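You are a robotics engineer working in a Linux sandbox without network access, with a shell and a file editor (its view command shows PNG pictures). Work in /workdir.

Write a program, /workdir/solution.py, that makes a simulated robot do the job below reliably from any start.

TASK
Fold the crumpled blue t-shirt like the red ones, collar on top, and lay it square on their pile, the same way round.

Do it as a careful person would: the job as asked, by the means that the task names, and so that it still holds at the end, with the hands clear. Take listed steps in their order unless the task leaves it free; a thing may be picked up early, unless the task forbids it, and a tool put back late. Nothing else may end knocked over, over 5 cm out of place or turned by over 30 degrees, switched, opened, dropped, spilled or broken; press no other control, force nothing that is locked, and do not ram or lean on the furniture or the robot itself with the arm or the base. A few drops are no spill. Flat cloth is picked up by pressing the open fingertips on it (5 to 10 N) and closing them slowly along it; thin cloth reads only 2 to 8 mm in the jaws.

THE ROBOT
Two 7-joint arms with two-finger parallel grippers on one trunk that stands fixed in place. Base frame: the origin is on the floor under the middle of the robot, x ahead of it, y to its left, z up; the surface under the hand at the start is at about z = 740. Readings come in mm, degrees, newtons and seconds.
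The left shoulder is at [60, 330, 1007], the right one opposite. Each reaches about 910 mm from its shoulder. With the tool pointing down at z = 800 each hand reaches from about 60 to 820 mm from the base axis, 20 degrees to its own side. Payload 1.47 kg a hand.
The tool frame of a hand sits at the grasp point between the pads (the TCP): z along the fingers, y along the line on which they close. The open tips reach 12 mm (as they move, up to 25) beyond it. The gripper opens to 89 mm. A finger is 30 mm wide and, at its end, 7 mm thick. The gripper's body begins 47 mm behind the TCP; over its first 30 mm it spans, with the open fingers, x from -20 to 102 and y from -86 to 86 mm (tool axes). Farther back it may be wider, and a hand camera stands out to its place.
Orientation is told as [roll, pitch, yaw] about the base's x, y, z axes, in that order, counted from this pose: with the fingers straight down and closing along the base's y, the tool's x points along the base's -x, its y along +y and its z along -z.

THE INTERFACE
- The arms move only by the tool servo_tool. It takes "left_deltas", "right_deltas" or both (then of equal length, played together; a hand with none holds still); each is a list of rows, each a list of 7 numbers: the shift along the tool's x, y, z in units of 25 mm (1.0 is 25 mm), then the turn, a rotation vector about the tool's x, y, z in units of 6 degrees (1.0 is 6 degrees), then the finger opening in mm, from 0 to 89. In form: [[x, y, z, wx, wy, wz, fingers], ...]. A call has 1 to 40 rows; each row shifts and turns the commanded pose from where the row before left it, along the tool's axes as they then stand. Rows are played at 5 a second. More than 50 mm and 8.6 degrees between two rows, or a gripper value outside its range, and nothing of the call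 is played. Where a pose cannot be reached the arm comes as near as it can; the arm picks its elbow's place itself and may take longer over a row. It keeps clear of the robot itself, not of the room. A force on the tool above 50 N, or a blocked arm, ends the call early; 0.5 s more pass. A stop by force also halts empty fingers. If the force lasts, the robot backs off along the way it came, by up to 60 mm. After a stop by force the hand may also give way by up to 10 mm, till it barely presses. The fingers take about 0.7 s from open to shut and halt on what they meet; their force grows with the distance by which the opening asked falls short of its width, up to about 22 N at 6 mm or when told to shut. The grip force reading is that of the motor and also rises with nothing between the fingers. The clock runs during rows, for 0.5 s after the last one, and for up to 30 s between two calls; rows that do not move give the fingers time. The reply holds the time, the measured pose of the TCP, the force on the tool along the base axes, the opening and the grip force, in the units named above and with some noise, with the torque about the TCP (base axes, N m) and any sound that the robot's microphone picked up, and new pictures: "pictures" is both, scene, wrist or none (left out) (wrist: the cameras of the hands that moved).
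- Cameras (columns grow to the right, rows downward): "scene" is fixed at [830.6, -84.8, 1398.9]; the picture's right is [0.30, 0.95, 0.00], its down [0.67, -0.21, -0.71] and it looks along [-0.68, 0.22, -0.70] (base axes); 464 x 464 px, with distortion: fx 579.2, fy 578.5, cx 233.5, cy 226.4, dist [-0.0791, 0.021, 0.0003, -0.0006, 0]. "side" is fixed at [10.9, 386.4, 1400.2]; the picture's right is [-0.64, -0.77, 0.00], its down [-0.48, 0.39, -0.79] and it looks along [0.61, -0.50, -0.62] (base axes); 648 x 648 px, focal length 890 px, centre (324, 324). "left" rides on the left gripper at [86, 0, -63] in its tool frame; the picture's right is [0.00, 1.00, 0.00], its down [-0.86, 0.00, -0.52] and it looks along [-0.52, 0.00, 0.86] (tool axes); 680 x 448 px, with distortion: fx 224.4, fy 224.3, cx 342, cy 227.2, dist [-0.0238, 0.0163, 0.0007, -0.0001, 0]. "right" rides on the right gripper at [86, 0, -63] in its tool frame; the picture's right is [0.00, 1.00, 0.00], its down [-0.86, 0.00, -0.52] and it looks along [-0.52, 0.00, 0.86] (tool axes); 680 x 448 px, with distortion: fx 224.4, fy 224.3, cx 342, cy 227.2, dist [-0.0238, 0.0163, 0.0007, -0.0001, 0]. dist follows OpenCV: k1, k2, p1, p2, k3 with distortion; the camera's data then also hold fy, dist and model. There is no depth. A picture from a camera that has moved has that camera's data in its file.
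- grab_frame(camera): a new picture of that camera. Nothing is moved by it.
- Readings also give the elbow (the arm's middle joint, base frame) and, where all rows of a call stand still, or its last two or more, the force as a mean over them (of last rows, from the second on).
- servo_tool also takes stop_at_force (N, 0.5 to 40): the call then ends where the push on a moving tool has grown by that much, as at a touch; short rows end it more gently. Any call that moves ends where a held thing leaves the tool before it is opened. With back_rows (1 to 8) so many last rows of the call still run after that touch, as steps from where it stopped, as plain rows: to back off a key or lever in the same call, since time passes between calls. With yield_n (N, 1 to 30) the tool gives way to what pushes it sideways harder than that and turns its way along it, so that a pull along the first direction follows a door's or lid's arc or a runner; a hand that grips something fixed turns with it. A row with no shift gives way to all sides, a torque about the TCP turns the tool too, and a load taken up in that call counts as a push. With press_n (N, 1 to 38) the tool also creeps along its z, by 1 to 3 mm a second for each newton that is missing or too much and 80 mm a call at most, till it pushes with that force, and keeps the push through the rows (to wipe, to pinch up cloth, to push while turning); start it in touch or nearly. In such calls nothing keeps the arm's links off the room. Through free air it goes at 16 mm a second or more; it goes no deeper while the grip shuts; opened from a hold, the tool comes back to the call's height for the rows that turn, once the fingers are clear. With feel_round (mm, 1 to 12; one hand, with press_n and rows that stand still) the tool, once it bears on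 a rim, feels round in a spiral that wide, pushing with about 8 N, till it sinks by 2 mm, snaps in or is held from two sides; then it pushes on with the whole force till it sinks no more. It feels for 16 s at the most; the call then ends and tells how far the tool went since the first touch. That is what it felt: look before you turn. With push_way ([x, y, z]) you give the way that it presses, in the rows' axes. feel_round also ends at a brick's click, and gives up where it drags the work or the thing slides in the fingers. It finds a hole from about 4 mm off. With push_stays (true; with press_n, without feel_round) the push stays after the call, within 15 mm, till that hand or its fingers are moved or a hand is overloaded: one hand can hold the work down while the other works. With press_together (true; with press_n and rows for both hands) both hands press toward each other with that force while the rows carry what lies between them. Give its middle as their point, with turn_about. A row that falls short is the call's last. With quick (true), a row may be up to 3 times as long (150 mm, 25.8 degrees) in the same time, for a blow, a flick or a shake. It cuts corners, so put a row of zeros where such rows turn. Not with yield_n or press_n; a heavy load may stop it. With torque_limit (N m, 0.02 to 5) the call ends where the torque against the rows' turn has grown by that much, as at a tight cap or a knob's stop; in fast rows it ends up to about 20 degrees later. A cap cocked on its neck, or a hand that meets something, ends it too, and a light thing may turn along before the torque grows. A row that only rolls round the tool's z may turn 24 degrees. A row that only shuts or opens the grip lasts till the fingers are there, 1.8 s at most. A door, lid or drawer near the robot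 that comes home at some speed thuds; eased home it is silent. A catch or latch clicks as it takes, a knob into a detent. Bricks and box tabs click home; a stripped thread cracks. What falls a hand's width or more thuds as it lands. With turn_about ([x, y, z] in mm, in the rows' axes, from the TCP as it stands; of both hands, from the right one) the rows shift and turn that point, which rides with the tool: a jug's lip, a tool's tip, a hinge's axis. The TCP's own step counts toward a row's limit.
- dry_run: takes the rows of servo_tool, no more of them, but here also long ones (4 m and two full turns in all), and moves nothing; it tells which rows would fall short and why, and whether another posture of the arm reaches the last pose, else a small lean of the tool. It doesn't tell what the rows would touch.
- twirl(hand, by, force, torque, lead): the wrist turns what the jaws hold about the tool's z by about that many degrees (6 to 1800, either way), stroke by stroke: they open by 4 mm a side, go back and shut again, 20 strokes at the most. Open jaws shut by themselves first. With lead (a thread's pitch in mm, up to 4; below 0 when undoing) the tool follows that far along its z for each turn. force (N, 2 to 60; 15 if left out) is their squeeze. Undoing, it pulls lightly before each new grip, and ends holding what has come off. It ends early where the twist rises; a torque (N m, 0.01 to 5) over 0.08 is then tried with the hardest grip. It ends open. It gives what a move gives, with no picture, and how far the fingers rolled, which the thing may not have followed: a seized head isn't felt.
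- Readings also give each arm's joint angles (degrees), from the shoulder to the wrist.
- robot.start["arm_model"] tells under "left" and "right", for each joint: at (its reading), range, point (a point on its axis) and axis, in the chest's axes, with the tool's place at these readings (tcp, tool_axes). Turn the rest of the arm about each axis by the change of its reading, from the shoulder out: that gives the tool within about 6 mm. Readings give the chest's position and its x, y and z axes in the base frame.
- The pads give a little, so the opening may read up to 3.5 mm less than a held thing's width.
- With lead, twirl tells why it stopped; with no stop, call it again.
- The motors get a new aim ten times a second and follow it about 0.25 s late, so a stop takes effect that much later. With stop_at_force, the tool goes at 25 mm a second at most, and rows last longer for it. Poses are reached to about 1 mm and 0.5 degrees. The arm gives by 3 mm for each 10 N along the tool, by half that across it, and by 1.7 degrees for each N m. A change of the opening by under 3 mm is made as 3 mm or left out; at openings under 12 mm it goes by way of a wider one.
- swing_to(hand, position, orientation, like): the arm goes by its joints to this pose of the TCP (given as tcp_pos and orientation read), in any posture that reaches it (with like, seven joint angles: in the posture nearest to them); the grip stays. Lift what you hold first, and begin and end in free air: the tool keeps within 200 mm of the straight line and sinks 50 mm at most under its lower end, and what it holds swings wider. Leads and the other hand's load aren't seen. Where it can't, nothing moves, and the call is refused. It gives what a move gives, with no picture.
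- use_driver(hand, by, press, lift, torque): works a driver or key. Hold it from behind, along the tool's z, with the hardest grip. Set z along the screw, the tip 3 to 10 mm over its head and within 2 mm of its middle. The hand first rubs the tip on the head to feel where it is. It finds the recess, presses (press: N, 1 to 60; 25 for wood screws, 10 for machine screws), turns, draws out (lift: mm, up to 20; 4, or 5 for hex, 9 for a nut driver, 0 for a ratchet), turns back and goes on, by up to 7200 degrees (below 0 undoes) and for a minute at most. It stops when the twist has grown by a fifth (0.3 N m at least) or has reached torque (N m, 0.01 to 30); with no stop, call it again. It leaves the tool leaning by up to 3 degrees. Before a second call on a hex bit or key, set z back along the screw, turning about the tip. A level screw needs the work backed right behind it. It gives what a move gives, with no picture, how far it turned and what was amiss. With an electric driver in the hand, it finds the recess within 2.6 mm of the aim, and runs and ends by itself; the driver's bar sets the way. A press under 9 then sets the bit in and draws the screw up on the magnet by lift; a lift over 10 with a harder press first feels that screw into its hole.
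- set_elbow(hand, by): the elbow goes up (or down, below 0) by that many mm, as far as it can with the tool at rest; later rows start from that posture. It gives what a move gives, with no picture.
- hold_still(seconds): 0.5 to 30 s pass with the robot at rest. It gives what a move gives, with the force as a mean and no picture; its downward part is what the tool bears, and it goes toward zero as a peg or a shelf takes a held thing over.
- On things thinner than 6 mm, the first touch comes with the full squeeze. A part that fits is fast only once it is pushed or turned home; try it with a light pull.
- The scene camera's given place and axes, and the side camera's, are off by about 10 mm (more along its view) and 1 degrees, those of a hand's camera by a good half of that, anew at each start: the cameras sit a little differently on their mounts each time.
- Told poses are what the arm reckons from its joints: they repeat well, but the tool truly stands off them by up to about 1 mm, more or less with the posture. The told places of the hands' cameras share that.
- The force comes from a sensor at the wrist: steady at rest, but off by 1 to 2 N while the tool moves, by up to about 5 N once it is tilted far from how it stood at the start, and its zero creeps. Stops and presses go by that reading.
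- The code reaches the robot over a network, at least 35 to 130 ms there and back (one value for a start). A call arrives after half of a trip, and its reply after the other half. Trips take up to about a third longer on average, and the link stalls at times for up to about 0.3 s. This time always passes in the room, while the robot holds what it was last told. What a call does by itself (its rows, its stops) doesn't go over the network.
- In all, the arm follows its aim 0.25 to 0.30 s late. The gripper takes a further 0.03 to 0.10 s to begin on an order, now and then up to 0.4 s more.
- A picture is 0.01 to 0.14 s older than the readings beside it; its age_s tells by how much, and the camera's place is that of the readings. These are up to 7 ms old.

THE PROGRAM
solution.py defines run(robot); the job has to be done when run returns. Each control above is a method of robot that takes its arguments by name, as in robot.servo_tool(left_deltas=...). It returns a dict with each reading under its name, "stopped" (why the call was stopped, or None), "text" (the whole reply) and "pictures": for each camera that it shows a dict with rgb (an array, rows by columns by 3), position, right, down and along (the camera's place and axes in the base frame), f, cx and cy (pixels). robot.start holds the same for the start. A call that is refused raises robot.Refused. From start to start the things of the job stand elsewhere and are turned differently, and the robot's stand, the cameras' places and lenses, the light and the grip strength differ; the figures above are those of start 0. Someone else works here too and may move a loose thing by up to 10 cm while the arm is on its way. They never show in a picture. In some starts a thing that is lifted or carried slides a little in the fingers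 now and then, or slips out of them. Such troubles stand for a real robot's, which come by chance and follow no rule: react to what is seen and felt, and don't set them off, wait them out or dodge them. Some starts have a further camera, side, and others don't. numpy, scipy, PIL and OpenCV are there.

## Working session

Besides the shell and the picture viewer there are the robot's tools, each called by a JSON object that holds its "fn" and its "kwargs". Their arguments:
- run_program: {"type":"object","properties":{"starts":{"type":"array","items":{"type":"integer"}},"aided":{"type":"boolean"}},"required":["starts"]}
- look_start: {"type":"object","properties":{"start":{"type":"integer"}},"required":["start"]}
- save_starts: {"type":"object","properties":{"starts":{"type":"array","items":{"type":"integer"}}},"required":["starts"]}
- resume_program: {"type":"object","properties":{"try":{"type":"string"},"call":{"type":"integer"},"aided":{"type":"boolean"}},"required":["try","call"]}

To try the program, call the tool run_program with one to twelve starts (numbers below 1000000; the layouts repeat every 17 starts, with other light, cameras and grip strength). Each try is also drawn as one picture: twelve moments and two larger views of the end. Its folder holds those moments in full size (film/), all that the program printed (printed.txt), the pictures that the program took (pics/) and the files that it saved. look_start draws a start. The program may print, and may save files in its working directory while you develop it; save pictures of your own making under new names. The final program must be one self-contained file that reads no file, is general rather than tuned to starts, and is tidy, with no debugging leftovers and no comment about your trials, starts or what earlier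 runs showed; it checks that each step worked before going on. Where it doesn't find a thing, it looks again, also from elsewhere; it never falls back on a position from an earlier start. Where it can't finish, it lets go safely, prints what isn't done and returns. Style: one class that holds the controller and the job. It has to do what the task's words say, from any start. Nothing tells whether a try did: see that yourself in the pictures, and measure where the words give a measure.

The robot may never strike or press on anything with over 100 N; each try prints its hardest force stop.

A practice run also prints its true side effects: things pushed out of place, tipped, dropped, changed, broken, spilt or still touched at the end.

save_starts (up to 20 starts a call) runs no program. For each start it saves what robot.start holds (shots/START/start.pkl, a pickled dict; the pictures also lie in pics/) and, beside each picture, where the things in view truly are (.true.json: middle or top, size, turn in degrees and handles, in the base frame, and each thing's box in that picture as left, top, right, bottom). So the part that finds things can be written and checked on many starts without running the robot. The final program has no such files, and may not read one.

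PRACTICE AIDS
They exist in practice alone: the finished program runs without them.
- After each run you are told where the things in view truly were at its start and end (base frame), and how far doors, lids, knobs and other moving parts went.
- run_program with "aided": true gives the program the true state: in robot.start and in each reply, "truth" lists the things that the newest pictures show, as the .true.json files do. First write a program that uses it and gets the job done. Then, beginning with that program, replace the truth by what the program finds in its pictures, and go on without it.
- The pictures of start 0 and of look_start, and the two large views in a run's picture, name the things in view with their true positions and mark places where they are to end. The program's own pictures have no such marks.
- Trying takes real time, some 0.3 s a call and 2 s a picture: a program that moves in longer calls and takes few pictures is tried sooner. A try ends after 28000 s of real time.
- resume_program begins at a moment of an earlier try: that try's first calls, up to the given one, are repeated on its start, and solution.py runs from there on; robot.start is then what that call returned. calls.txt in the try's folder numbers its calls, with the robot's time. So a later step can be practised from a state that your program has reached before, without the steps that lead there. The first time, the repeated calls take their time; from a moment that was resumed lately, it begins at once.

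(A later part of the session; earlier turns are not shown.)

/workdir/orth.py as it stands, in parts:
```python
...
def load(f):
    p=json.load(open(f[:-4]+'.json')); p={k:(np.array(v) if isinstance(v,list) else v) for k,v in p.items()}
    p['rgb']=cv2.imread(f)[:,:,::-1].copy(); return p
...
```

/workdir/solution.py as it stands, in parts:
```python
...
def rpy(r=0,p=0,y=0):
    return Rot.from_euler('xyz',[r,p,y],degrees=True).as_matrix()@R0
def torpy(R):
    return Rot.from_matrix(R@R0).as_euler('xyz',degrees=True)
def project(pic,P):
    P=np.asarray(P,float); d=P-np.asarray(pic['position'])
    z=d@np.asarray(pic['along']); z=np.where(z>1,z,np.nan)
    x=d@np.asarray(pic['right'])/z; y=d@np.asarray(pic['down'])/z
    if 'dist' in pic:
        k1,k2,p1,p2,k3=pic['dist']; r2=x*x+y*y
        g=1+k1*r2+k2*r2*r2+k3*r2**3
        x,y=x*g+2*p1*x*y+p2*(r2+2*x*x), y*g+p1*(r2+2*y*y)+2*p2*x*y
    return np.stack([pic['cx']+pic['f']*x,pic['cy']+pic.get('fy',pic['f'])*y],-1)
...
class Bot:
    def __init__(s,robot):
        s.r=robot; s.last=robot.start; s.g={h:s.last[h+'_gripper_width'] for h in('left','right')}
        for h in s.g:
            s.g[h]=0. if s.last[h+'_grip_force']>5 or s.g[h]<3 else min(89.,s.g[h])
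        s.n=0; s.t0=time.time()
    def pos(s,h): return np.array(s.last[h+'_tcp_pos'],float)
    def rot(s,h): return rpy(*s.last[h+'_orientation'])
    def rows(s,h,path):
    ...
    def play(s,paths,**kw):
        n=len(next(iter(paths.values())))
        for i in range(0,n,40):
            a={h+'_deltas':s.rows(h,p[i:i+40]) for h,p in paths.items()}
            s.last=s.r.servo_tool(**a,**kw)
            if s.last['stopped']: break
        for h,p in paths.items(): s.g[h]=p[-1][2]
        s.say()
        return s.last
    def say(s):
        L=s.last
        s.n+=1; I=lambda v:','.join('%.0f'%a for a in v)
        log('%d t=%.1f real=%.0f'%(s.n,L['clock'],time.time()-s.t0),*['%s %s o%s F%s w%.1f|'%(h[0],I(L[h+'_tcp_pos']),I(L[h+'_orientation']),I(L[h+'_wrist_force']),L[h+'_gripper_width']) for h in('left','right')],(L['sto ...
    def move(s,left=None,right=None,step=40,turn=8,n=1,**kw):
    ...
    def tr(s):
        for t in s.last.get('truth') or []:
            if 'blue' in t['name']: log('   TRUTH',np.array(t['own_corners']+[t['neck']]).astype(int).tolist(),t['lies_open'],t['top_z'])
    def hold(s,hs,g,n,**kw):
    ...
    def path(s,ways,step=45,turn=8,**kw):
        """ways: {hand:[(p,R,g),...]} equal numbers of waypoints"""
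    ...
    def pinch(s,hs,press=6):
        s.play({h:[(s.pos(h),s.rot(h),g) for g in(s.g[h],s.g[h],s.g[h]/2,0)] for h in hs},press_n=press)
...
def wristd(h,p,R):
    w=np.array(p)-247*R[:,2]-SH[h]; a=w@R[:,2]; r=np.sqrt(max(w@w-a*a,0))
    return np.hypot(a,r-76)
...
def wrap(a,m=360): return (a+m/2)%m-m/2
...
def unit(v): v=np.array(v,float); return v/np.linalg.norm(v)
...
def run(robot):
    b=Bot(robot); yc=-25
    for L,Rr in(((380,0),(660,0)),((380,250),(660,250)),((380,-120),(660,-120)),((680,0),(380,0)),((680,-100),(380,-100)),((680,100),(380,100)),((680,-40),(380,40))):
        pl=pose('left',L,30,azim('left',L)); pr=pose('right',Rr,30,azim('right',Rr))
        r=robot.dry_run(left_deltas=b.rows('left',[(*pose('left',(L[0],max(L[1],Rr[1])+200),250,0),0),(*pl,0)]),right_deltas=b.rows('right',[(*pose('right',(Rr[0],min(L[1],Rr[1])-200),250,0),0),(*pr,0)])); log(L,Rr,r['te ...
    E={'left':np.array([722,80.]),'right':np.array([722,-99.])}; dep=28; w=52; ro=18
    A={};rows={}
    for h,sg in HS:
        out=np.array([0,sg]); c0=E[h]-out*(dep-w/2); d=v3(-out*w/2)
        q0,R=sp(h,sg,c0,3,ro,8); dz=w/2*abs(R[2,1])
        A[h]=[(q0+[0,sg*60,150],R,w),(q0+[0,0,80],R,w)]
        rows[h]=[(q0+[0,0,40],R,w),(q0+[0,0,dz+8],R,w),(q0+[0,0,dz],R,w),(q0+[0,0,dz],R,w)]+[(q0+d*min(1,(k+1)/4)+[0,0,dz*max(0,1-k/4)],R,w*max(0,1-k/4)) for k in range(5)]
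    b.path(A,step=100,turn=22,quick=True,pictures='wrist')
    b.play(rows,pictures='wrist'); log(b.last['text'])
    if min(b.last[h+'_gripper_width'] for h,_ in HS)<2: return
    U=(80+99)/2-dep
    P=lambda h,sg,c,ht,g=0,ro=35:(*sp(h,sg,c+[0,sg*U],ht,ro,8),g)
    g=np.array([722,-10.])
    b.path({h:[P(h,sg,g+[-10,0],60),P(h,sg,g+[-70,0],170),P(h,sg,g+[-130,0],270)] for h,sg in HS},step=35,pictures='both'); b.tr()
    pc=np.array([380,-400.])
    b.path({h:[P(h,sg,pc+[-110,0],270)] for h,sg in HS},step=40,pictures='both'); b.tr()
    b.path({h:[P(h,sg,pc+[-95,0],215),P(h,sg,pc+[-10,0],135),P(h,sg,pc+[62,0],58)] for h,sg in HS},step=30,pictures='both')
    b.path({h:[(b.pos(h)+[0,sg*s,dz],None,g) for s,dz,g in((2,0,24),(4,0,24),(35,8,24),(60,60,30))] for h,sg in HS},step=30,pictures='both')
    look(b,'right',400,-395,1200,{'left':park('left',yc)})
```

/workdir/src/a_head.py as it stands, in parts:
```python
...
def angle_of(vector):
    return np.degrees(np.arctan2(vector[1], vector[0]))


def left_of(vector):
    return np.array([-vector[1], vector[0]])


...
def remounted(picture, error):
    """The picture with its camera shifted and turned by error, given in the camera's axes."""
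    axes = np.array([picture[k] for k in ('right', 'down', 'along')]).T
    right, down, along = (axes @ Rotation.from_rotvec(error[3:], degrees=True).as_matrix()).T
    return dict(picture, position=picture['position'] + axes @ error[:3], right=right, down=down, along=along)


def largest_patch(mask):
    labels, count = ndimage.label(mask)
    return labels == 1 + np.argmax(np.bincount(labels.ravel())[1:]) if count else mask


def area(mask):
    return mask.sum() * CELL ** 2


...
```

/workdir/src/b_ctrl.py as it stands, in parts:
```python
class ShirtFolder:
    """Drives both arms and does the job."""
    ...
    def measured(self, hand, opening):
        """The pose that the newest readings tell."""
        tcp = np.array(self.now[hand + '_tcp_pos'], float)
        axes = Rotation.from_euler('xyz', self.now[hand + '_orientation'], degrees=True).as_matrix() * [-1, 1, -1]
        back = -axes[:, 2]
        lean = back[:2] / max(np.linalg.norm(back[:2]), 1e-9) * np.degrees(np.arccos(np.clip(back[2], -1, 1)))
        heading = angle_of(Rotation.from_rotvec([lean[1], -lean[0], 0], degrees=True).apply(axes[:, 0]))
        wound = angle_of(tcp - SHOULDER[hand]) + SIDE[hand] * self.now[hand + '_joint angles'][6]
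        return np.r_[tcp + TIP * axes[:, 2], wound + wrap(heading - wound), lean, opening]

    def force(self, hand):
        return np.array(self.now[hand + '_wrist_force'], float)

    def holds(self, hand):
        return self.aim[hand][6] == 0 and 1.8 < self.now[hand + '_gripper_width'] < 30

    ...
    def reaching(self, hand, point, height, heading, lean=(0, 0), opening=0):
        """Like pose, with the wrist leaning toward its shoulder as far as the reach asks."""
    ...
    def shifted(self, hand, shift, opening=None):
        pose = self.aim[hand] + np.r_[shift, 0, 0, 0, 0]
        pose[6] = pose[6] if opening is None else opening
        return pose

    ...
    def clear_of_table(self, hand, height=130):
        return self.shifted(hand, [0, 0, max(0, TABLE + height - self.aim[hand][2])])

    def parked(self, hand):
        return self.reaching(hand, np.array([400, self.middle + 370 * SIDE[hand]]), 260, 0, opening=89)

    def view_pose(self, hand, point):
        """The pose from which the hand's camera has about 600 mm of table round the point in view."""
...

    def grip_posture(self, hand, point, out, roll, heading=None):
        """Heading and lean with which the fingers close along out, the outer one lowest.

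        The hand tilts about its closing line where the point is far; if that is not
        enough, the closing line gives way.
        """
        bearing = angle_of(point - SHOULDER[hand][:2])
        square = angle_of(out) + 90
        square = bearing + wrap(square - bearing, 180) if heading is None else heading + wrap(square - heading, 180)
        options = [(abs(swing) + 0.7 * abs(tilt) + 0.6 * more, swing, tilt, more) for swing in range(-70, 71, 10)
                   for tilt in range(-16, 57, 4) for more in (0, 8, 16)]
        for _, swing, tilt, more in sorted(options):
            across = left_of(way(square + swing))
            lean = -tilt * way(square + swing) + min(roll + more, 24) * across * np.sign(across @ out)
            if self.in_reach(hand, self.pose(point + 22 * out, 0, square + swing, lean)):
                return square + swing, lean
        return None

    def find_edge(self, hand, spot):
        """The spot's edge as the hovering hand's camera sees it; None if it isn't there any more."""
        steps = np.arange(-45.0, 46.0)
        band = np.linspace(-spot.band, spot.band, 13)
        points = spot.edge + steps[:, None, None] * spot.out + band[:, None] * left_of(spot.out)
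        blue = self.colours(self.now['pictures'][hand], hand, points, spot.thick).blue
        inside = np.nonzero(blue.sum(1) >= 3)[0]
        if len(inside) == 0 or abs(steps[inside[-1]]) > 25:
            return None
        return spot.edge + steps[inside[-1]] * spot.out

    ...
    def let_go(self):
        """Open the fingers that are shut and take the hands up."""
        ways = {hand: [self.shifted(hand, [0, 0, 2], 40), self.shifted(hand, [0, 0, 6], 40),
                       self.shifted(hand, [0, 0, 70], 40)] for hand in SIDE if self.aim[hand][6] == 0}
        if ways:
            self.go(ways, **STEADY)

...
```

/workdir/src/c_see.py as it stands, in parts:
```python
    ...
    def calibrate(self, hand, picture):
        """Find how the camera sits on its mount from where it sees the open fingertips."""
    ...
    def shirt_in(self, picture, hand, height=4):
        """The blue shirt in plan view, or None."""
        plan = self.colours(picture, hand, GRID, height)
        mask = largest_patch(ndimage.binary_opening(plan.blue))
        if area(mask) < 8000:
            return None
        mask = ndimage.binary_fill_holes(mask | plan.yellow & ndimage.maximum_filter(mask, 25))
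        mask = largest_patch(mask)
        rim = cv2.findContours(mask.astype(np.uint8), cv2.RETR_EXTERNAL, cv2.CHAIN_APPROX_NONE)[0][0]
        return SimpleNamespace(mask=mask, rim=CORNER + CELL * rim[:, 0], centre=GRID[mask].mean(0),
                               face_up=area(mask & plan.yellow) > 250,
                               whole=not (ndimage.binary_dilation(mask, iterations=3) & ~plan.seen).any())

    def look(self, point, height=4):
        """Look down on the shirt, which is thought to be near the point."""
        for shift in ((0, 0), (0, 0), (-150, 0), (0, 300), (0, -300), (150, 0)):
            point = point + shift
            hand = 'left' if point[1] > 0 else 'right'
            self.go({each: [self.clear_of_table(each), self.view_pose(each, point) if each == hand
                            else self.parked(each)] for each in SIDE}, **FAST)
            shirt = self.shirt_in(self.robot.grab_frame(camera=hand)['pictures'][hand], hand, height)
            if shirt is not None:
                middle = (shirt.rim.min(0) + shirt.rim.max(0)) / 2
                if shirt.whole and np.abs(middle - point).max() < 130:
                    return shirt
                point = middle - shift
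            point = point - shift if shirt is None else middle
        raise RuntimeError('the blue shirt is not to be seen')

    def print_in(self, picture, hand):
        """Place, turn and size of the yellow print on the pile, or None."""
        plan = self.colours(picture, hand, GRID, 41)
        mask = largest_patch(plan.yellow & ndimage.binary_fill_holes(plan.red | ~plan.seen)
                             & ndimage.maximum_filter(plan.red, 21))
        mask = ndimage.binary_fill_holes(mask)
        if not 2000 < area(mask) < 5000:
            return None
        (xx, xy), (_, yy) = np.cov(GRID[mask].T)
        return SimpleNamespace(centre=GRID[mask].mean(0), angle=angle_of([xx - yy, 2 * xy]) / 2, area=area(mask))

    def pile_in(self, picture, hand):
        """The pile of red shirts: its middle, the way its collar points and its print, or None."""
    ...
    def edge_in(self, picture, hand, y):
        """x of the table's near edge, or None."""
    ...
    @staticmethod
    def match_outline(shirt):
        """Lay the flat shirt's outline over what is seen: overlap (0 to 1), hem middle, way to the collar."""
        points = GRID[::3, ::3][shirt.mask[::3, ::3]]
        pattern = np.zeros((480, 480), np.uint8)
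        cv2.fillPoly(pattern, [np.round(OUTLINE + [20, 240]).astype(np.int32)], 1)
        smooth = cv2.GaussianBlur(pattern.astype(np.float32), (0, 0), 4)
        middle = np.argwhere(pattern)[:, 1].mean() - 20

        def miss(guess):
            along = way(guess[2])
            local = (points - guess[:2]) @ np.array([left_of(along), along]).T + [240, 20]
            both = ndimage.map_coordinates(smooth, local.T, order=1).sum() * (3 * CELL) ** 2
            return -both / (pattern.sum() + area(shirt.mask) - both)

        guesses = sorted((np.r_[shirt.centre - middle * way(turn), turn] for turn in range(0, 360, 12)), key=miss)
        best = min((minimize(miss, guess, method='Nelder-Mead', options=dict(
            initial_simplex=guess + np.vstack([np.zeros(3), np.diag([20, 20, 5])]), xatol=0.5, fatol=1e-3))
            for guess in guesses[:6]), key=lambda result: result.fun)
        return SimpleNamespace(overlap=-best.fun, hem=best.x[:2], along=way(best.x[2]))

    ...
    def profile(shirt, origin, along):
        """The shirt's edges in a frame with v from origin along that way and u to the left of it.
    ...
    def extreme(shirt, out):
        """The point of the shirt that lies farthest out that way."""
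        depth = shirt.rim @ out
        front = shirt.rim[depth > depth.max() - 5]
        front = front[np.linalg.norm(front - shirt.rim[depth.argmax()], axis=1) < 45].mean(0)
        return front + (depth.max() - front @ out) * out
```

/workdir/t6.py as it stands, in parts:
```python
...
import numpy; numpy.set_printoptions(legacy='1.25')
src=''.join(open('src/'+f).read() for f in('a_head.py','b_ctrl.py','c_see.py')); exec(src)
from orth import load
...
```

```bash
cd /workdir/src; python3 - <<'E'
s=open('c_see.py').read()
old=s[s.index("        mask = ndimage.binary_fill_holes(mask | plan.yellow"):s.index("        rim = cv2.findContours")]
s=s.replace(old,"""        yellow = plan.yellow & ndimage.maximum_filter(mask, 21)
        mask |= ndimage.binary_closing(mask | yellow, iterations=3) & ndimage.maximum_filter(yellow, 9)
        mask = largest_patch(ndimage.binary_fill_holes(mask))
""").replace("face_up=area(mask & plan.yellow) > 250","face_up=area(yellow) > 120")
old=s[s.index("        for shift in ((0, 0), (0, 0), (-150"):s.index("        raise RuntimeError('the blue shirt is not")]
s=s.replace(old,"""        guesses = [point + shift for shift in ((0, 0), (0, 300), (0, -300), (-150, 0), (150, 0))]
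        for attempt in range(5):
            point = guesses.pop(0)
            hand, picture = self.picture_of(point)
            shirt = self.shirt_in(picture, hand, height)
            if shirt is not None:
                middle = (shirt.rim.min(0) + shirt.rim.max(0)) / 2
                if attempt > 1 or shirt.whole and np.abs(middle - point).max() < 130:
                    return shirt
                guesses.insert(0, middle)
""")
s=s.replace("    def look(self, point, height=4):","""    def picture_of(self, point):
        \"\"\"A picture from above by the nearer hand, with the other one out of the way.\"\"\"
        hand = 'left' if point[1] > 0 else 'right'
        self.go({each: [self.clear_of_table(each), self.view_pose(each, point) if each == hand else self.parked(each)]
                 for each in SIDE}, **FAST)
        return hand, self.robot.grab_frame(camera=hand)['pictures'][hand]

    def look(self, point, height=4):""")
open('c_see.py','w').write(s)
E
cat > d_spread.py <<'E'
    # ------------------------------------------------------------------ spreading out

    def survey(self):
        """Set up the cameras, find the pile and choose the working place. Gives where the shirt is."""
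        pictures = self.now['pictures']
        uncalibrated = [hand for hand in SIDE if not self.calibrate(hand, pictures[hand])]
        shirts = [self.shirt_in(pictures[hand], hand, 20) for hand in SIDE]
        shirts = [shirt for shirt in shirts if shirt is not None]
        start = min(shirts, key=lambda shirt: area(shirt.mask)).centre if shirts else np.array([520.0, 0.0])
        self.middle = start[1]
        hand, picture = self.find_pile([start + shift for shift in ((-60, -380), (-60, -700), (-60, 380), (-60, 0))])
        for each in uncalibrated:
            self.calibrate(each, self.robot.grab_frame(camera=each)['pictures'][each])
        x, y = self.pile.centre
        self.free_side = 1 if start[1] > y else -1
        self.middle = y + self.free_side * np.clip(-self.free_side * y, 372, 540)
        self.table_edge = self.edge_in(picture, hand, y + 300 * self.free_side) or x - 130
        self.collar_x = max(self.table_edge + 30, 295)
        return start

    def find_pile(self, guesses):
        """Look down on the pile at the guessed places in turn. Gives the picture that shows it."""
        for attempt in range(len(guesses) + 1):
            point = guesses.pop(0)
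            hand, picture = self.picture_of(point)
            pile = self.pile_in(picture, hand)
            if pile is not None and (attempt > 1 or np.linalg.norm(pile.centre - point) < 170):
                self.pile = pile
                return hand, picture
            if pile is not None:
                guesses.insert(0, pile.centre)
            elif not guesses:
                break
        raise RuntimeError('the pile of red shirts is not to be seen')

    def line(self):
        """Middle, bearing and length of the line from the right fingertips to the left ones."""
        left, right = self.aim['left'][:2], self.aim['right'][:2]
        return (left + right) / 2, 90 + wrap(angle_of(left - right) - 90), np.linalg.norm(left - right)

    def abreast(self, stations, span, twist=None):
        """Waypoints for both hands, span apart, at stations of (middle, bearing of their line, height).

        With twist the hands turn along with their line; without it they face away from their shoulders.
        """
        ways = {hand: [] for hand in SIDE}
        for middle, bearing, height in stations:
            for hand, side in SIDE.items():
                point = middle + side * span / 2 * way(bearing)
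                heading = angle_of(point - SHOULDER[hand][:2]) if twist is None else bearing - 90 + side * twist
                ways[hand].append(self.reaching(hand, point, height, heading))
        return ways

    def carry(self, ways, pace=STEADY, **options):
        """Move what is held. True if every hand got there and still holds it."""
        return self.go(ways, **pace, **options) and all(self.holds(hand) for hand in ways)

    def lift(self, middle, bearing, height, twist=None):
        """Lift the cloth in both hands to that place, a little slack between them."""
        start, turn, span = self.line()
        count = 2 + int(abs(bearing - turn) // 30)
        stations = [(start + (middle - start) * k / count, turn + (bearing - turn) * k / count,
                     120 + (height - 120) * k / count) for k in range(1, count + 1)]
        ways = self.abreast(stations, max(0.88 * span, min(span, 170)), twist)
        return self.carry({hand: [self.shifted(hand, np.r_[0.06 * (start - self.aim[hand][:2]), 90])] + ways[hand]
                           for hand in SIDE})

    def stretch(self, most):
        """Draw the hands apart till the cloth between them is just taut."""
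        _, bearing, span = self.line()
        apart = np.r_[way(bearing), 0]
        for _ in range(3):
            before = (self.force('right') - self.force('left')) @ apart / 2
            if self.go({hand: [self.shifted(hand, side * (most - span) / 2 * apart)] for hand, side in SIDE.items()},
                       step=5, turn=8, stop_at_force=1.8):
                break
            span = self.line()[2]
            if span > most - 10 or (self.force('right') - self.force('left')) @ apart / 2 - before > 0.7:
                break
            if not all(self.holds(hand) for hand in SIDE):
                break
        return all(self.holds(hand) for hand in SIDE)

    def put_down(self):
        """After a grip was lost: trail what still hangs from a hand over the working place."""
        holding = [hand for hand in SIDE if self.holds(hand)]
        if holding and self.aim[holding[0]][2] > TABLE + 40:
            hand = holding[0]
            other = next(each for each in SIDE if each != hand)
            self.go({other: [self.shifted(other, [0, 0, 0], 60)] * 2 + [self.clear_of_table(other, 260)]}, **STEADY)
            points = [np.array([self.collar_x + x, self.middle]) for x in (330, 300, 30)]
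            self.go({other: [self.parked(other)], hand: [self.clear_of_table(hand, 400)]}, **STEADY)
            self.go({hand: [self.reaching(hand, point, height, angle_of(point - SHOULDER[hand][:2]))
                            for point, height in zip(points, (440, 380, 25))]}, **STEADY)
        self.let_go()

    def lay_by_tips(self, spots, across):
        """Hang the shirt from two of its tips and trail it out on the table.

        Laid across, its trailing corners end one behind the other, so that either hand can
        take either one. Gives the way in which they trail, or None.
        """
        high = np.array([self.collar_x + 190, self.middle])
        if not (self.pinch(spots) and self.lift(high, np.clip(self.line()[1], 70, 110), 440) and self.stretch(520)):
            return self.put_down()
        span = self.line()[2] - 16
        across = across and span < 340
        if across:
            side = self.free_side
            x = max(self.table_edge + 85, 350) + span / 2
            y = side * max(side * self.pile.centre[1] + 215, 30)
            stations = [((high + [x, y]) / 2, 90 + 40 * side, 440), (np.array([x, y - 45 * side]), 90 + 80 * side, 400),
                        (np.array([x, y + 90 * side]), 90 + 80 * side, 235),
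                        (np.array([x - 10, y + 215 * side]), 90 + 66 * side, 110)]
        else:
            stations = [(np.array([self.collar_x + x, self.middle]), 90, height)
                        for x, height in ((370, 440), (330, 350), (120, 90), (25, 20))]
        if not self.carry(self.abreast(stations, span)):
            return self.put_down()
        self.let_go()
        return np.array([0.0, -self.free_side]) if across else None

    def lay_by_hem(self, spots):
        """Hang the shirt from its hem and draw it out flat, the hem away from the robot."""
        def station(x, height):
            return np.array([self.collar_x + x, self.middle]), 90, height

        if not (self.pinch(spots) and self.lift(*station(70, 470), twist=-45) and self.stretch(330)):
            return self.put_down()
        span = min(self.line()[2] - 6, 282)
        stations = [station(-95, 445), station(-20, 385), station(310, 90), station(LENGTH - 20, 12)]
        if not self.carry(self.abreast(stations, span, -45)):
            return self.put_down()
        self.go({hand: [self.shifted(hand, [out, out * side, up], 30) for out, up in ((0, 0), (3, 0), (22, 0), (34, 70))]
                 for hand, side in SIDE.items()}, **GENTLE)

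    def hem_spots(self, shirt, hem_way, face_up):
        """Spots at the hem's corners, shared out so that the shirt will be laid face down; or None."""
        spots = {}
        for hand, side in SIDE.items():
            out = unit(hem_way + side * (-1 if face_up else 1) * left_of(hem_way))
            spots[hand] = self.spot(self.extreme(shirt, out), out, depth=28)
        line = spots['left'].edge - spots['right'].edge
        bearing = 90 + wrap(angle_of(line) - 90)
        if not (170 < np.linalg.norm(line) < 360 and -20 < bearing < 200):
            return None
        for hand, side in SIDE.items():
            spots[hand].heading = bearing - 90 - 45 * side
        return spots

    def share_out(self, first, second):
        """Give each hand the spot that lies more to its side."""
        cost = [np.linalg.norm(a.edge - SHOULDER['left'][:2]) ** 2 + np.linalg.norm(b.edge - SHOULDER['right'][:2]) ** 2
                for a, b in ((first, second), (second, first))]
        return dict(zip(SIDE, (first, second) if cost[0] < cost[1] else (second, first)))

    def tip_spots(self, shirt, far_apart):
        """Spots at two tips of the shirt: its two ends, or neighbours about a hem's width apart."""
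        hull = cv2.approxPolyDP(cv2.convexHull(shirt.rim.astype(np.float32)), 4 if far_apart else 22, True)[:, 0]
        if far_apart or len(hull) < 3:
            pair = max(((a, b) for a in hull for b in hull), key=lambda pair: np.linalg.norm(pair[0] - pair[1]))
        else:
            pair = min(zip(hull, np.roll(hull, 1, 0)), key=lambda pair: abs(np.linalg.norm(pair[0] - pair[1]) - 310))
        outs = [unit(tip - shirt.centre) for tip in pair]
        near = [SimpleNamespace(rim=shirt.rim[np.linalg.norm(shirt.rim - tip, axis=1) < 40]) for tip in pair]
        return self.share_out(*(self.spot(self.extreme(part, out), out) for part, out in zip(near, outs)))

    def spread(self, point):
        """Get the shirt flat and face down with its collar toward the robot. Gives it with its outline's fit."""
        hem_way, across, hem_lays = None, True, 0
        for _ in range(12):
            shirt = self.look(point)
            fit = self.match_outline(shirt)
            square = fit.along[0] < -0.96 and abs(fit.hem[1] - self.middle) < 70
            if square and not shirt.face_up and fit.overlap > 0.91 - 0.025 * hem_lays:
                return shirt, fit
            if fit.overlap > 0.72:
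                hem_way = -fit.along
            spots = None if hem_way is None else self.hem_spots(shirt, hem_way, shirt.face_up)
            if spots:
                hem_way = self.lay_by_hem(spots)
                hem_lays += 1
            elif fit.overlap > 0.72:
                edges = self.profile(shirt, fit.hem, fit.along)
                hem_way = self.lay_by_tips(self.share_out(*(
                    self.spot(edges.at(np.nanmax(edges.ends(u - 10, u + 10)), u), fit.along) for u in (-115, 115))), True)
            else:
                bundle = area(shirt.mask) < 60000
                hem_way = self.lay_by_tips(self.tip_spots(shirt, bundle), across and bundle)
                across = across and area(shirt.mask) > 60000
            point = np.array([self.collar_x + 220, self.middle if hem_way is None else self.line()[0][1] - 120 * self.free_side])
        raise RuntimeError('the shirt could not be spread out')

E
cat > e_fold.py <<'E'
    # ------------------------------------------------------------------ folding

    def turn_over(self, spots, ends, height, arc=0.35):
        """Take edges and lay them over the shirt, with each hand's grip ending at its point in ends."""
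        if not self.pinch(spots):
            self.let_go()
            return False
        over, sweep = {}, {}
        for hand, spot in spots.items():
            start, heading = spot.edge - spot.depth * spot.out, self.aim[hand][3]
            lean = np.array([0, 10 * SIDE[hand] * (len(spots) - 1)])
            travel = ends[hand] - start
            top = arc * np.linalg.norm(travel)
            over[hand] = [self.reaching(hand, start + share * travel, rise * top + height * share + 4, heading, lean)
                          for share, rise in ((0.15, 0.55), (0.5, 1), (0.82, 0.55))]
            over[hand].append(self.reaching(hand, ends[hand], height, heading, lean))
            sweep[hand] = [self.reaching(hand, ends[hand] - on * spot.out, height + up, heading, lean, 30)
                           for on, up in ((8, 0), (14, 0), (40, 2), (55, 12), (55, 70))]
        if not self.carry(over, GENTLE):
            self.let_go()
            return False
        return self.go(sweep, **GENTLE)

    def fold_axis(self, shirt, fit):
        """Middle of the hem and the way from there to the middle of the collar."""
        edges = self.profile(shirt, fit.hem, fit.along)
        hem = edges.at(np.nanmedian(edges.ends(-90, 90)[0]), np.nanmedian(edges.sides(50, 130).mean(0)))
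        top = np.interp(np.abs(np.arange(-120, 121)), *np.array(HALF_OUTLINE[:2:-1]).T[::-1])
        offset = min(range(-35, 36), key=lambda u: np.nanstd(edges.ends(u - 120, u + 120)[1] - top))
        return hem, unit(edges.at(LENGTH, offset) - hem)

    def fold_sides(self, shirt, fit):
        """Fold both sides over the back, at the hem and at the sleeve."""
        hem, along = self.fold_axis(shirt, fit)
        half = self.pile.width / 2 - 4
        for side in (-1, 1):
            out = side * left_of(along)
            hand = 'left' if out[1] > 0 else 'right'
            for v in (HEM_GRIP, SLEEVE_GRIP):
                for _ in range(3):
                    edges = self.profile(shirt, hem, along)
                    u = np.nanmax(side * edges.sides(v - 12, v + 12))
                    spot = self.spot(edges.at(v, side * u), out)
                    end = edges.at(v, side * (2 * half - u + spot.depth + BEND))
                    if self.turn_over({hand: spot}, {hand: end}, 13):
                        break
                    shirt = self.look(edges.at(LENGTH / 2, 0))
                else:
                    raise RuntimeError('a side of the shirt could not be folded in')
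        return hem, along

    def strip_frame(self, shirt, hem, along):
        """The frame set anew on the middle line and the end of the folded shirt."""
        edges = self.profile(shirt, hem, along)
        first, last = np.nanmedian(edges.ends(-55, 55)[0]), np.nanmax(edges.ends(-80, 80)[1])
        middles = edges.sides(first + 20, last - 45).mean(0)
        slope, offset = np.polyfit(int(first + 20) + np.arange(len(middles)), middles, 1)
        return edges.at(first, offset + slope * first), unit(along + slope * left_of(along))

    def fold_in_half(self, hem, along):
        """Bring the shoulders over to the hem, so that the collar lies on top."""
        for _ in range(3):
            shirt = self.look(hem + along * LENGTH / 2, 8)
            hem, along = self.strip_frame(shirt, hem, along)
            edges = self.profile(shirt, hem, along)
            length = np.nanmax(edges.ends(-80, 80)[1])
            spots, ends = {}, {}
            for hand, side in SIDE.items():
                u = -side * 60
                v = np.nanmax(edges.ends(u - 12, u + 12)[1])
                spots[hand] = self.spot(edges.at(v, u), along, depth=34, thick=6, heading=90 * side)
                ends[hand] = edges.at(2 * length - v + spots[hand].depth - 2 * TOP_LENGTH - 32, u)
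            if self.turn_over(spots, ends, 17):
                return edges.at(length - TOP_LENGTH - 32, 0), -along
        raise RuntimeError('the shirt could not be folded in half')

    # ------------------------------------------------------------------ laying it on the pile

    def lay_on_pile(self, fold, along):
        """Carry the folded shirt by its sides near the collar, which keeps the loose ends shut."""
        for _ in range(3):
            shirt = self.look(fold + along * TOP_LENGTH / 2, 14)
            fold, along = self.strip_frame(shirt, fold, along)
            edges = self.profile(shirt, fold, along)
            length = np.nanmax(edges.ends(-80, 80)[1])
            hang = length - 66
            spots = {hand: self.spot(edges.at(hang, side * np.nanmax(side * edges.sides(hang - 12, hang + 12))),
                                     side * left_of(along), depth=28, thick=16, heading=0)
                     for hand, side in SIDE.items()}
            if self.pinch(spots, width=52):
                break
            self.let_go()
        else:
            raise RuntimeError('the folded shirt could not be picked up')
        grips = {hand: (spot.edge - spot.depth * spot.out - fold) @ left_of(along) + 4 * SIDE[hand]
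                 for hand, spot in spots.items()}

        def ways(origin, turn, stations, tilt=8):
            return {hand: [self.reaching(hand, origin + v * way(turn) + grips[hand] * left_of(way(turn)), height, turn,
                                         30 * side * left_of(way(turn)) - tilt * way(turn))
                           for v, height in stations] for hand, side in SIDE.items()}

        def target():
            return self.pile.centre + 3 * way(self.pile.angle) - 4 * left_of(way(self.pile.angle)) \
                - length / 2 * way(self.pile.angle)

        held = self.carry(ways(fold, angle_of(along), [(hang - 10, 60), (hang - 70, 170), (30, 270)]), GENTLE)
        held = held and self.carry(ways(target(), self.pile.angle, [(-15, 270)], 14), pictures='wrist')
        if held:
            hand = 'right' if self.free_side > 0 else 'left'
            self.seen_mark = self.print_in(self.now['pictures'][hand], hand)
        held = held and self.carry(ways(target(), self.pile.angle, [(-8, hang + 55), (hang / 2, hang / 2 + 52), (hang, 58)]), GENTLE)
        if not held:
            raise RuntimeError('the folded shirt slipped')
        aside = np.r_[left_of(way(self.pile.angle)), 0]
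        self.go({hand: [self.shifted(hand, side * out * aside + [0, 0, up], 24) for out, up in ((2, 0), (4, 0), (35, 6), (55, 60))]
                 for hand, side in SIDE.items()}, **GENTLE)

    def run(self):
        try:
            shirt, fit = self.spread(self.survey())
            self.lay_on_pile(*self.fold_in_half(*self.fold_sides(shirt, fit)))
            self.look(self.pile.centre, 56)
        except (RuntimeError, self.robot.Refused) as reason:
            print('Not done:', reason)
            self.let_go()


HEM_GRIP, SLEEVE_GRIP, BEND, TOP_LENGTH = 60, 295, 6, 220


def run(robot):
    ShirtFolder(robot).run()
E
cat > dev.py <<'E'

# ---- development wrapper
import os, time, pickle, traceback
np.set_printoptions(legacy='1.25', suppress=True, precision=1)
def log(*a):
    with open('log.txt','a') as f: print(*a,file=f)
I=lambda v:','.join('%.0f'%a for a in np.ravel(v))
def startno(): return int(os.getcwd().split('start')[-1].split('_')[0])
class Spy:
    def __init__(s,r,n=0): s.r=r; s.start=r.start; s.Refused=r.Refused; s.n=n; s.t0=time.time(); s.last=r.start
    def __getattr__(s,name):
        def f(**kw):
            L=getattr(s.r,name)(**kw); s.n+=1; s.last=L
            if name=='servo_tool':
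                log('%d t=%.1f re=%.0f n%d'%(s.n,L['clock'],time.time()-s.t0,len(kw.get('left_deltas') or kw['right_deltas'])),*['%s %s o%s F%s w%.1f|'%(h[0],I(L[h+'_tcp_pos']),I(L[h+'_orientation']),I(L[h+'_wrist_force']),L[h+'_gripper_width']) for h in SIDE if h+'_deltas' in kw],(L['stopped'] or '')[:90],*['!!'+l[:170] for l in L['text'].split(chr(10)) if 'short' in l or 'could not' in l or 'sound' in l or 'heard' in l])
            return L
        return f
def show(x):
    if isinstance(x,SimpleNamespace): return '('+' '.join(k+'='+show(v) for k,v in vars(x).items() if k not in('mask','rim','band','thick'))+')'
    if isinstance(x,dict): return ' '.join(str(k)[:1]+':'+show(v) for k,v in x.items()) if 'rgb' not in x else 'pic'
    if isinstance(x,(tuple,list)): return '['+' '.join(show(v) for v in x)+']'
    if isinstance(x,np.ndarray): return ','.join('%.3g'%a for a in x.ravel()[:8])
    if isinstance(x,(float,np.floating)): return '%.3g'%x
    return str(x)
def trace(name,args=False):
    g=getattr(ShirtFolder,name); static=isinstance(ShirtFolder.__dict__[name],staticmethod)
    def f(*a,**k):
        if args: log('>>',name,show(a[1:]),show(k))
        r=g(*a,**k)
        if not args: log('  =',name,show(r))
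        return r
    setattr(ShirtFolder,name,staticmethod(f) if static else f)
def snap(F,picture,hand,height,centre,tag=''):
    rgb=picture['rgb']; s=np.arange(300,-300,-1.0); P=np.stack(np.meshgrid(centre[0]+s,centre[1]+s,indexing='ij'),-1)
    px=project(remounted(picture,F.mount[hand]),np.concatenate([P,np.full((600,600,1),TABLE+height)],-1)).astype(np.float32)
    o=cv2.remap(rgb,px,None,cv2.INTER_CUBIC)[:,:,::-1].copy()
    for d in range(-3,4):
        x=round(centre[0]/100)*100+d*100; v=int(centre[0]+300-x); cv2.line(o,(0,v),(8,v),(0,0,255)); cv2.putText(o,'%d'%x,(9,v+4),0,0.45,(0,0,255))
        y=round(centre[1]/100)*100+d*100; u=int(centre[1]+300-y); cv2.line(o,(u,600),(u,592),(0,0,255)); cv2.putText(o,'%d'%y,(u-12,590),0,0.45,(0,0,255))
    cv2.putText(o,'%s c%d %s'%(os.path.basename(os.getcwd()),F.robot.n,tag),(50,20),0,0.6,(0,255,255),2)
    cv2.imwrite('look_%03d.png'%F.robot.n,o)
_shirt_in=ShirtFolder.shirt_in
def shirt_in(F,picture,hand,height=4):
    r=_shirt_in(F,picture,hand,height)
    if r is not None and F.robot.n:
        snap(F,picture,hand,height,(r.rim.min(0)+r.rim.max(0))/2); log('  = shirt',F.robot.n,show(r),'area',area(r.mask))
        pickle.dump((dict(picture),hand,F.mount[hand],height),open('look_%03d.pkl'%F.robot.n,'wb'))
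        for t in F.robot.last.get('truth') or []:
            if 'blue' in t['name']: log('   TRUTH',np.array(t['own_corners']+[t['neck']]).astype(int).tolist(),t['lies_open'],t['top_z'])
    return r
ShirtFolder.shirt_in=shirt_in
for n_ in('match_outline','pile_in','print_in','edge_in','find_edge','grip_posture','fold_axis','strip_frame'): trace(n_)
for n_ in('lay_by_tips','lay_by_hem','put_down','turn_over','lay_on_pile'): trace(n_,True)
def resumed(robot,n):
    """a folder at a later moment: survey results and camera mounts come from the earlier try"""
    F=ShirtFolder(Spy(robot,n)); F.__dict__.update(pickle.load(open('/workdir/v/survey_%d.pkl'%startno(),'rb')))
    for h in SIDE:
        w=robot.start[h+'_gripper_width']; F.aim[h][6]=0 if w<15 else min(89,w)
    return F
_survey=ShirtFolder.survey
def survey(F):
    r=_survey(F); d={k:v for k,v in vars(F).items() if k not in('robot','now','aim')}; log('survey',show({k[:1]:v for k,v in d.items()}))
    try: pickle.dump(d,open('survey.pkl','wb'))
    except Exception as e: log(e)
    return r
ShirtFolder.survey=survey
def run(robot):
    try: ShirtFolder(Spy(robot)).run()
    except Exception: log(traceback.format_exc()); raise
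E
cd /workdir; cat > mk.sh <<'E'
#!/bin/bash
cd /workdir; cat src/[a-e]_*.py > final.py; cat final.py src/dev.py $1 > solution.py
E
./mk.sh; cat > mock.py <<'E'
import sys,pickle,os,shutil,types
shutil.rmtree('/tmp/mock_start0',ignore_errors=True); os.makedirs('/tmp/mock_start0'); os.chdir('/tmp/mock_start0')
exec(open('/workdir/solution.py').read())
sys.path.insert(0,'/workdir'); import lib
PILES=[(425,-295),(525,-344),(375,-345),(525,-700),(425,-395),(425,-245),(425,-345),(475,-394),(475,-245),(525,-145),(425,-295),(575,-394),(475,-394),(425,-245),(525,-444),(375,-295),(375,-395)]
HEAP=[(519,114),(622,49),(490,-12),(608,-337),(516,24),(405,157),(509,73),(545,34),(571,84),(572,182),(544,131),(597,-15),(579,14),(513,89),(604,-123),(468,123),(457,-44)]
class Mock:
    class Refused(Exception): pass
    def __init__(s,k):
        st=pickle.load(open(f'/workdir/shots/{k}/start.pkl','rb')); s.pile=np.array(PILES[k],float); s.t=0; s.start=st
        s.p={h:np.array(st[h+'_tcp_pos']) for h in SIDE}; s.R={h:lib.rpy(*st[h+'_orientation']) for h in SIDE}; s.g={h:89 for h in SIDE}
        s.psi={h:180*np.sign(SIDE[h]*st[h+'_joint angles'][6]) for h in SIDE}
        s.shape=np.array(HEAP[k])+np.array([(-45,125),(60,70),(112,-87),(-50,-85),(-110,0)]); s.lemon=None; s.notes=set(); s.stage=''
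    def pic(s,h):
        R=s.R[h]; p=dict(position=s.p[h]+R@CAMERA,right=R@[0,1,0],down=R@[-.857,0,-.515],along=R@[-.515,0,.857],f=224.,cx=340.,cy=224.)
        im=np.full((448,680,3),(190,110,60),np.uint8)
        def poly(P,z,c):
            P=np.array(P,float); Q=np.concatenate([np.linspace(a,b,60) for a,b in zip(P,np.roll(P,-1,0))]); d=np.c_[Q,np.full(len(Q),z)]-p['position']
            zz=np.maximum(d@p['along'],20); uv=np.c_[d@p['right']/zz*224+340,d@p['down']/zz*224+224]
            cv2.fillPoly(im,[np.round(uv*8).astype(np.int32)],c,shift=3)
        xe=s.pile[0]-200; poly([(xe,-1200),(xe,1200),(xe+800,1200),(xe+800,-1200)],740,(170,170,160))
        poly(s.pile+[(-107,-93),(-107,93),(107,93),(107,-93)],774,(150,50,30)); el=np.array([way(a)*[27,40] for a in range(0,360,20)])
        poly(s.pile+[-58,0]+el,781,(220,180,20)); poly(s.shape,744+s.__dict__.get('z',0),(30,80,140))
        if s.lemon is not None: poly(s.lemon+el,750,(220,180,20))
        p['rgb']=im; return p
    def reply(s,cams=(),stopped=None):
        L=dict(clock=s.t,stopped=stopped,text='',pictures={h:s.pic(h) for h in cams})
        for h in SIDE:
            low=s.p[h][2]+24.5*s.R[h][2,2]<760
            L.update({h+'_tcp_pos':s.p[h].tolist(),h+'_orientation':lib.torpy(s.R[h]).tolist(),h+'_wrist_force':[0,-SIDE[h]*2*bool(stopped),6*low],h+'_gripper_width':max(s.g[h],4),h+'_joint angles':[0]*6+[SIDE[h]*(s.psi[h]-angle_of(s.p[h]-SHOULDER[h]))]})
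        return L
    def grab_frame(s,camera): return s.reply([camera])
    def servo_tool(s,pictures=None,quick=False,stop_at_force=None,**kw):
        hs=[h for h in SIDE if h+'_deltas' in kw]; n=len(kw[hs[0]+'_deltas']); assert all(len(kw[h+'_deltas'])==n for h in hs) and n<=40
        stopped=None
        for i in range(n):
            for h in hs:
                r=np.array(kw[h+'_deltas'][i]); m=3 if quick else 1
                assert np.linalg.norm(r[:3])*25<=50*m and np.linalg.norm(r[3:6])*6<=8.6*m and 0<=r[6]<=89,(r,quick)
                a=angle_of(s.R[h][:,0]); s.p[h]=s.p[h]+s.R[h]@r[:3]*25; s.R[h]=s.R[h]@Rotation.from_rotvec(r[3:6]*6,degrees=True).as_matrix(); s.g[h]=r[6]; s.psi[h]+=wrap(angle_of(s.R[h][:,0])-a)
                d=lib.wristd(h,s.p[h],s.R[h]); tw=s.psi[h]-angle_of(s.p[h]-SHOULDER[h])
                if d>646: s.notes.add(f'{s.stage}:{h} far{int(d//10*10)}')
                if abs(tw)>140 and s.t>4: s.notes.add(f'{s.stage}:{h} twist{int(tw//10*10)}')
                if s.R[h][2,2]>-.64: s.notes.add(f'{s.stage}:{h} lean>50')
            s.t+=.2
            if stop_at_force and np.linalg.norm(s.p['left']-s.p['right'])>275: stopped='force'; break
        s.t+=.6; return s.reply(hs if pictures else (),stopped)
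def hook(name,fn):
    g=getattr(ShirtFolder,name)
    def f(F,*a,**k):
        M.stage=name; r=g(F,*a,**k); fn(F); M.stage='after '+name; return r
    setattr(ShirtFolder,name,f)
def place(F,P): return np.array([F.collar_x+432,F.middle])+np.array(P,float)*[-1,1]
def h1(F):
    c=F.line()[0]; M.shape=np.array([c[0],c[1]-215])+np.array([(-130,-30),(175,25),(150,260),(-150,230)])
def h2(F): M.shape=place(F,OUTLINE)
def h3(F): M.shape=place(F,[(0,-90),(0,90),(412,90),(432,49),(424,0),(432,-49),(412,-90)])
def h4(F): M.shape=place(F,[(180,-90),(180,90),(-20,90),(-40,49),(-32,0),(-40,-49),(-20,-90)]); M.lemon=place(F,[125,0]); M.z=10
def h5(F): M.shape=M.shape-M.shape.mean(0)+M.pile; M.lemon=None; M.z=52
for n,f in(('lay_by_tips',h1),('lay_by_hem',h2),('fold_sides',h3),('fold_in_half',h4),('lay_on_pile',h5)): hook(n,f)
ShirtFolder.calibrate=lambda *a:True
for k in map(int,sys.argv[1:]):
    M=Mock(k); open('log.txt','w'); run(M); print(k,round(M.t),sorted(M.notes))
E
python3 mock.py 0; cut -c1-200 /tmp/mock_start0/log.txt | head -70
```

```text
0 108 ['after lay_by_hem:right far650', 'fold_in_half:right twist-150', 'lay_by_hem:right far650']
1 t=2.6 re=0 n10 l 400,487,1024 o0,-0,180 F0,0,0 w89.0| r 388,-263,1188 o-0,14,180 F0,0,0 w89.0| 
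  = print_in (centre=367,-295 angle=89.9 area=3.57e+03)
  = pile_in (centre=424,-295 angle=-8.88e-16 mark=(centre=367,-295 angle=89.9 area=3.57e+03) length=212 width=186)
  = edge_in 224
survey m:77 p:(centre=424,-295 angle=-8.88e-16 mark=(centre=367,-295 angle=89.9 area=3.57e+03) length=212 width=186) t:224 c:295 f:1
3 t=4.2 re=0 n5 l 448,117,1188 o0,14,180 F0,0,0 w89.0| r 400,-293,1024 o-0,0,180 F0,0,0 w89.0| 
  = shirt 4 (centre=517,116 face_up=False whole=True) area 31004.0
  = match_outline (overlap=0.217 hem=300,116 along=1,0)
>> lay_by_tips [l:(edge=474,238 out=-0.331,0.944 depth=26 heading=None) r:(edge=629,26.4 out=0.777,-0.629 depth=26 heading=None) True] 
  = grip_posture [19.3 -1.24,3.53]
  = grip_posture [51 2.9,-2.35]
5 t=6.0 re=1 n6 l 474,237,841 o4,-0,-161 F0,0,0 w46.0| r 628,27,841 o-4,0,-129 F0,0,0 w46.0| 
  = find_edge 475,236
  = find_edge 626,28.3
6 t=7.6 re=1 n5 l 475,235,767 o4,-0,-161 F0,0,6 w46.0| r 625,29,767 o-4,0,-129 F0,0,6 w46.0| 
7 t=9.2 re=1 n5 l 483,213,765 o4,-0,-161 F0,0,6 w4.0| r 607,44,765 o-4,0,-129 F0,0,6 w4.0| 
8 t=12.2 re=1 n12 l 454,163,1204 o0,0,157 F0,0,0 w4.0| r 514,-10,1206 o-0,6,-145 F0,0,0 w4.0| 
9 t=14.8 re=1 n34 l 437,209,1204 o0,0,157 F0,-2,0 w4.0| r 531,-57,1206 o-0,6,-145 F0,2,0 w4.0| force
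10 t=18.6 re=1 n16 l 351,299,874 o0,0,174 F0,0,0 w4.0| r 591,187,877 o-0,12,-136 F0,0,0 w4.0| 
11 t=20.0 re=1 n4 l 351,299,944 o0,0,174 F0,0,0 w40.0| r 591,187,947 o-0,12,-136 F0,0,0 w40.0| 
12 t=21.8 re=1 n6 l 459,125,1188 o0,14,-180 F0,0,0 w89.0| r 400,-293,1024 o0,0,180 F0,0,0 w89.0| 
  = shirt 13 (centre=481,150 face_up=False whole=True) area 76992.0
  = match_outline (overlap=0.536 hem=269,105 along=0.978,0.208)
>> lay_by_hem [l:(edge=647,55 out=0.707,-0.707 depth=28 heading=-125) r:(edge=343,2.75 out=-0.707,-0.707 depth=28 heading=-35.2)] 
  = grip_posture [-135 2.64,-2.64]
  = grip_posture [-45 -2.64,-2.64]
14 t=24.2 re=1 n9 l 645,57,841 o4,0,45 F0,0,0 w46.0| r 346,5,841 o-4,0,135 F0,0,0 w46.0| 
  = find_edge 646,55.7
  = find_edge 344,3.46
15 t=25.8 re=1 n5 l 644,58,767 o4,0,45 F0,0,6 w46.0| r 346,6,767 o-4,0,135 F0,0,6 w46.0| 
16 t=27.4 re=1 n5 l 628,74,765 o4,0,45 F0,0,6 w4.0| r 363,22,765 o-4,0,135 F0,0,6 w4.0| 
17 t=31.2 re=1 n16 l 365,195,1235 o0,-0,135 F0,0,0 w4.0| r 365,-41,1234 o0,0,-135 F0,0,0 w4.0| 
18 t=32.8 re=1 n10 l 365,218,1235 o0,-0,135 F0,-2,0 w4.0| r 365,-64,1234 o0,0,-135 F0,2,0 w4.0| force
19 t=37.6 re=1 n21 l 707,215,776 o0,-0,135 F0,0,6 w4.0| r 707,-61,777 o0,0,-135 F0,0,6 w4.0| 
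20 t=39.4 re=1 n6 l 741,249,846 o0,-0,135 F0,0,0 w30.0| r 741,-95,847 o0,0,-135 F0,0,0 w30.0| 
21 t=41.0 re=1 n5 l 459,77,1188 o-0,14,180 F0,0,0 w89.0| r 400,-293,1024 o-0,0,180 F0,0,0 w89.0| 
  = shirt 22 (centre=509,76.9 face_up=False whole=True) area 144260.0
  = match_outline (overlap=0.969 hem=726,75.8 along=-1,0.00198)
  = fold_axis [726,76.3 -1,0.000821]
>> turn_over [l:(edge=666,234 out=0.000821,1 depth=26 heading=None) l:666,128 13] 
  = grip_posture [-0.0471 0.00307,3.74]
23 t=42.8 re=1 n6 l 666,233,841 o4,0,180 F0,0,0 w46.0| 
  = find_edge 666,234
24 t=44.4 re=1 n5 l 666,233,767 o4,0,180 F0,0,6 w46.0| 
25 t=46.0 re=1 n5 l 666,210,765 o4,0,180 F0,0,6 w4.0| 
26 t=47.6 re=1 n5 l 666,128,778 o0,0,180 F0,0,6 w4.0| 
27 t=49.4 re=1 n6 l 666,73,848 o0,0,180 F0,0,0 w30.0| 
>> turn_over [l:(edge=431,297 out=0.000821,1 depth=26 heading=None) l:431,66.6 13] 
  = grip_posture [-0.0471 0.00307,3.74]
28 t=51.0 re=1 n5 l 431,295,841 o4,0,180 F0,0,0 w46.0| 
  = find_edge 431,294
29 t=52.6 re=1 n5 l 431,292,767 o4,0,180 F0,0,6 w46.0| 
30 t=54.2 re=1 n5 l 431,269,765 o4,0,180 F0,0,6 w4.0| 
31 t=56.8 re=1 n10 l 431,67,777 o0,0,180 F0,0,6 w4.0| 
32 t=58.6 re=1 n6 l 431,12,848 o0,0,180 F0,0,0 w30.0| 
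>> turn_over [r:(edge=666,-80.6 out=-0.000821,-1 depth=26 heading=None) r:666,23.4 13] 
  = grip_posture [-0.0471 -0.00307,-3.74]
33 t=60.6 re=1 n7 l 400,447,1024 o0,0,180 F0,0,0 w89.0| r 666,-79,841 o-4,0,180 F0,0,0 w46.0| 
  = find_edge 666,-80.6
34 t=62.2 re=1 n5 r 666,-79,767 o-4,0,180 F0,0,6 w46.0| 
35 t=63.8 re=1 n5 r 666,-56,765 o-4,0,180 F0,0,6 w4.0| 
36 t=65.4 re=1 n5 r 666,23,778 o-0,0,180 F0,0,6 w4.0| 
37 t=67.2 re=1 n6 r 663,76,849 o-4,7,180 F0,0,0 w30.0| 
>> turn_over [r:(edge=431,-142 out=-0.000821,-1 depth=26 heading=None) r:431,85.6 13] 
  = grip_posture [-0.0471 -0.00307,-3.74]
38 t=68.8 re=1 n5 r 431,-141,841 o-4,0,180 F0,0,0 w46.0| 
  = find_edge 431,-139
39 t=70.4 re=1 n5 r 431,-138,767 o-4,0,180 F0,0,6 w46.0| 
40 t=72.0 re=1 n5 r 431,-115,765 o-4,0,180 F0,0,6 w4.0| 
41 t=74.6 re=1 n10 r 431,86,778 o0,0,180 F0,0,6 w4.0| 
```

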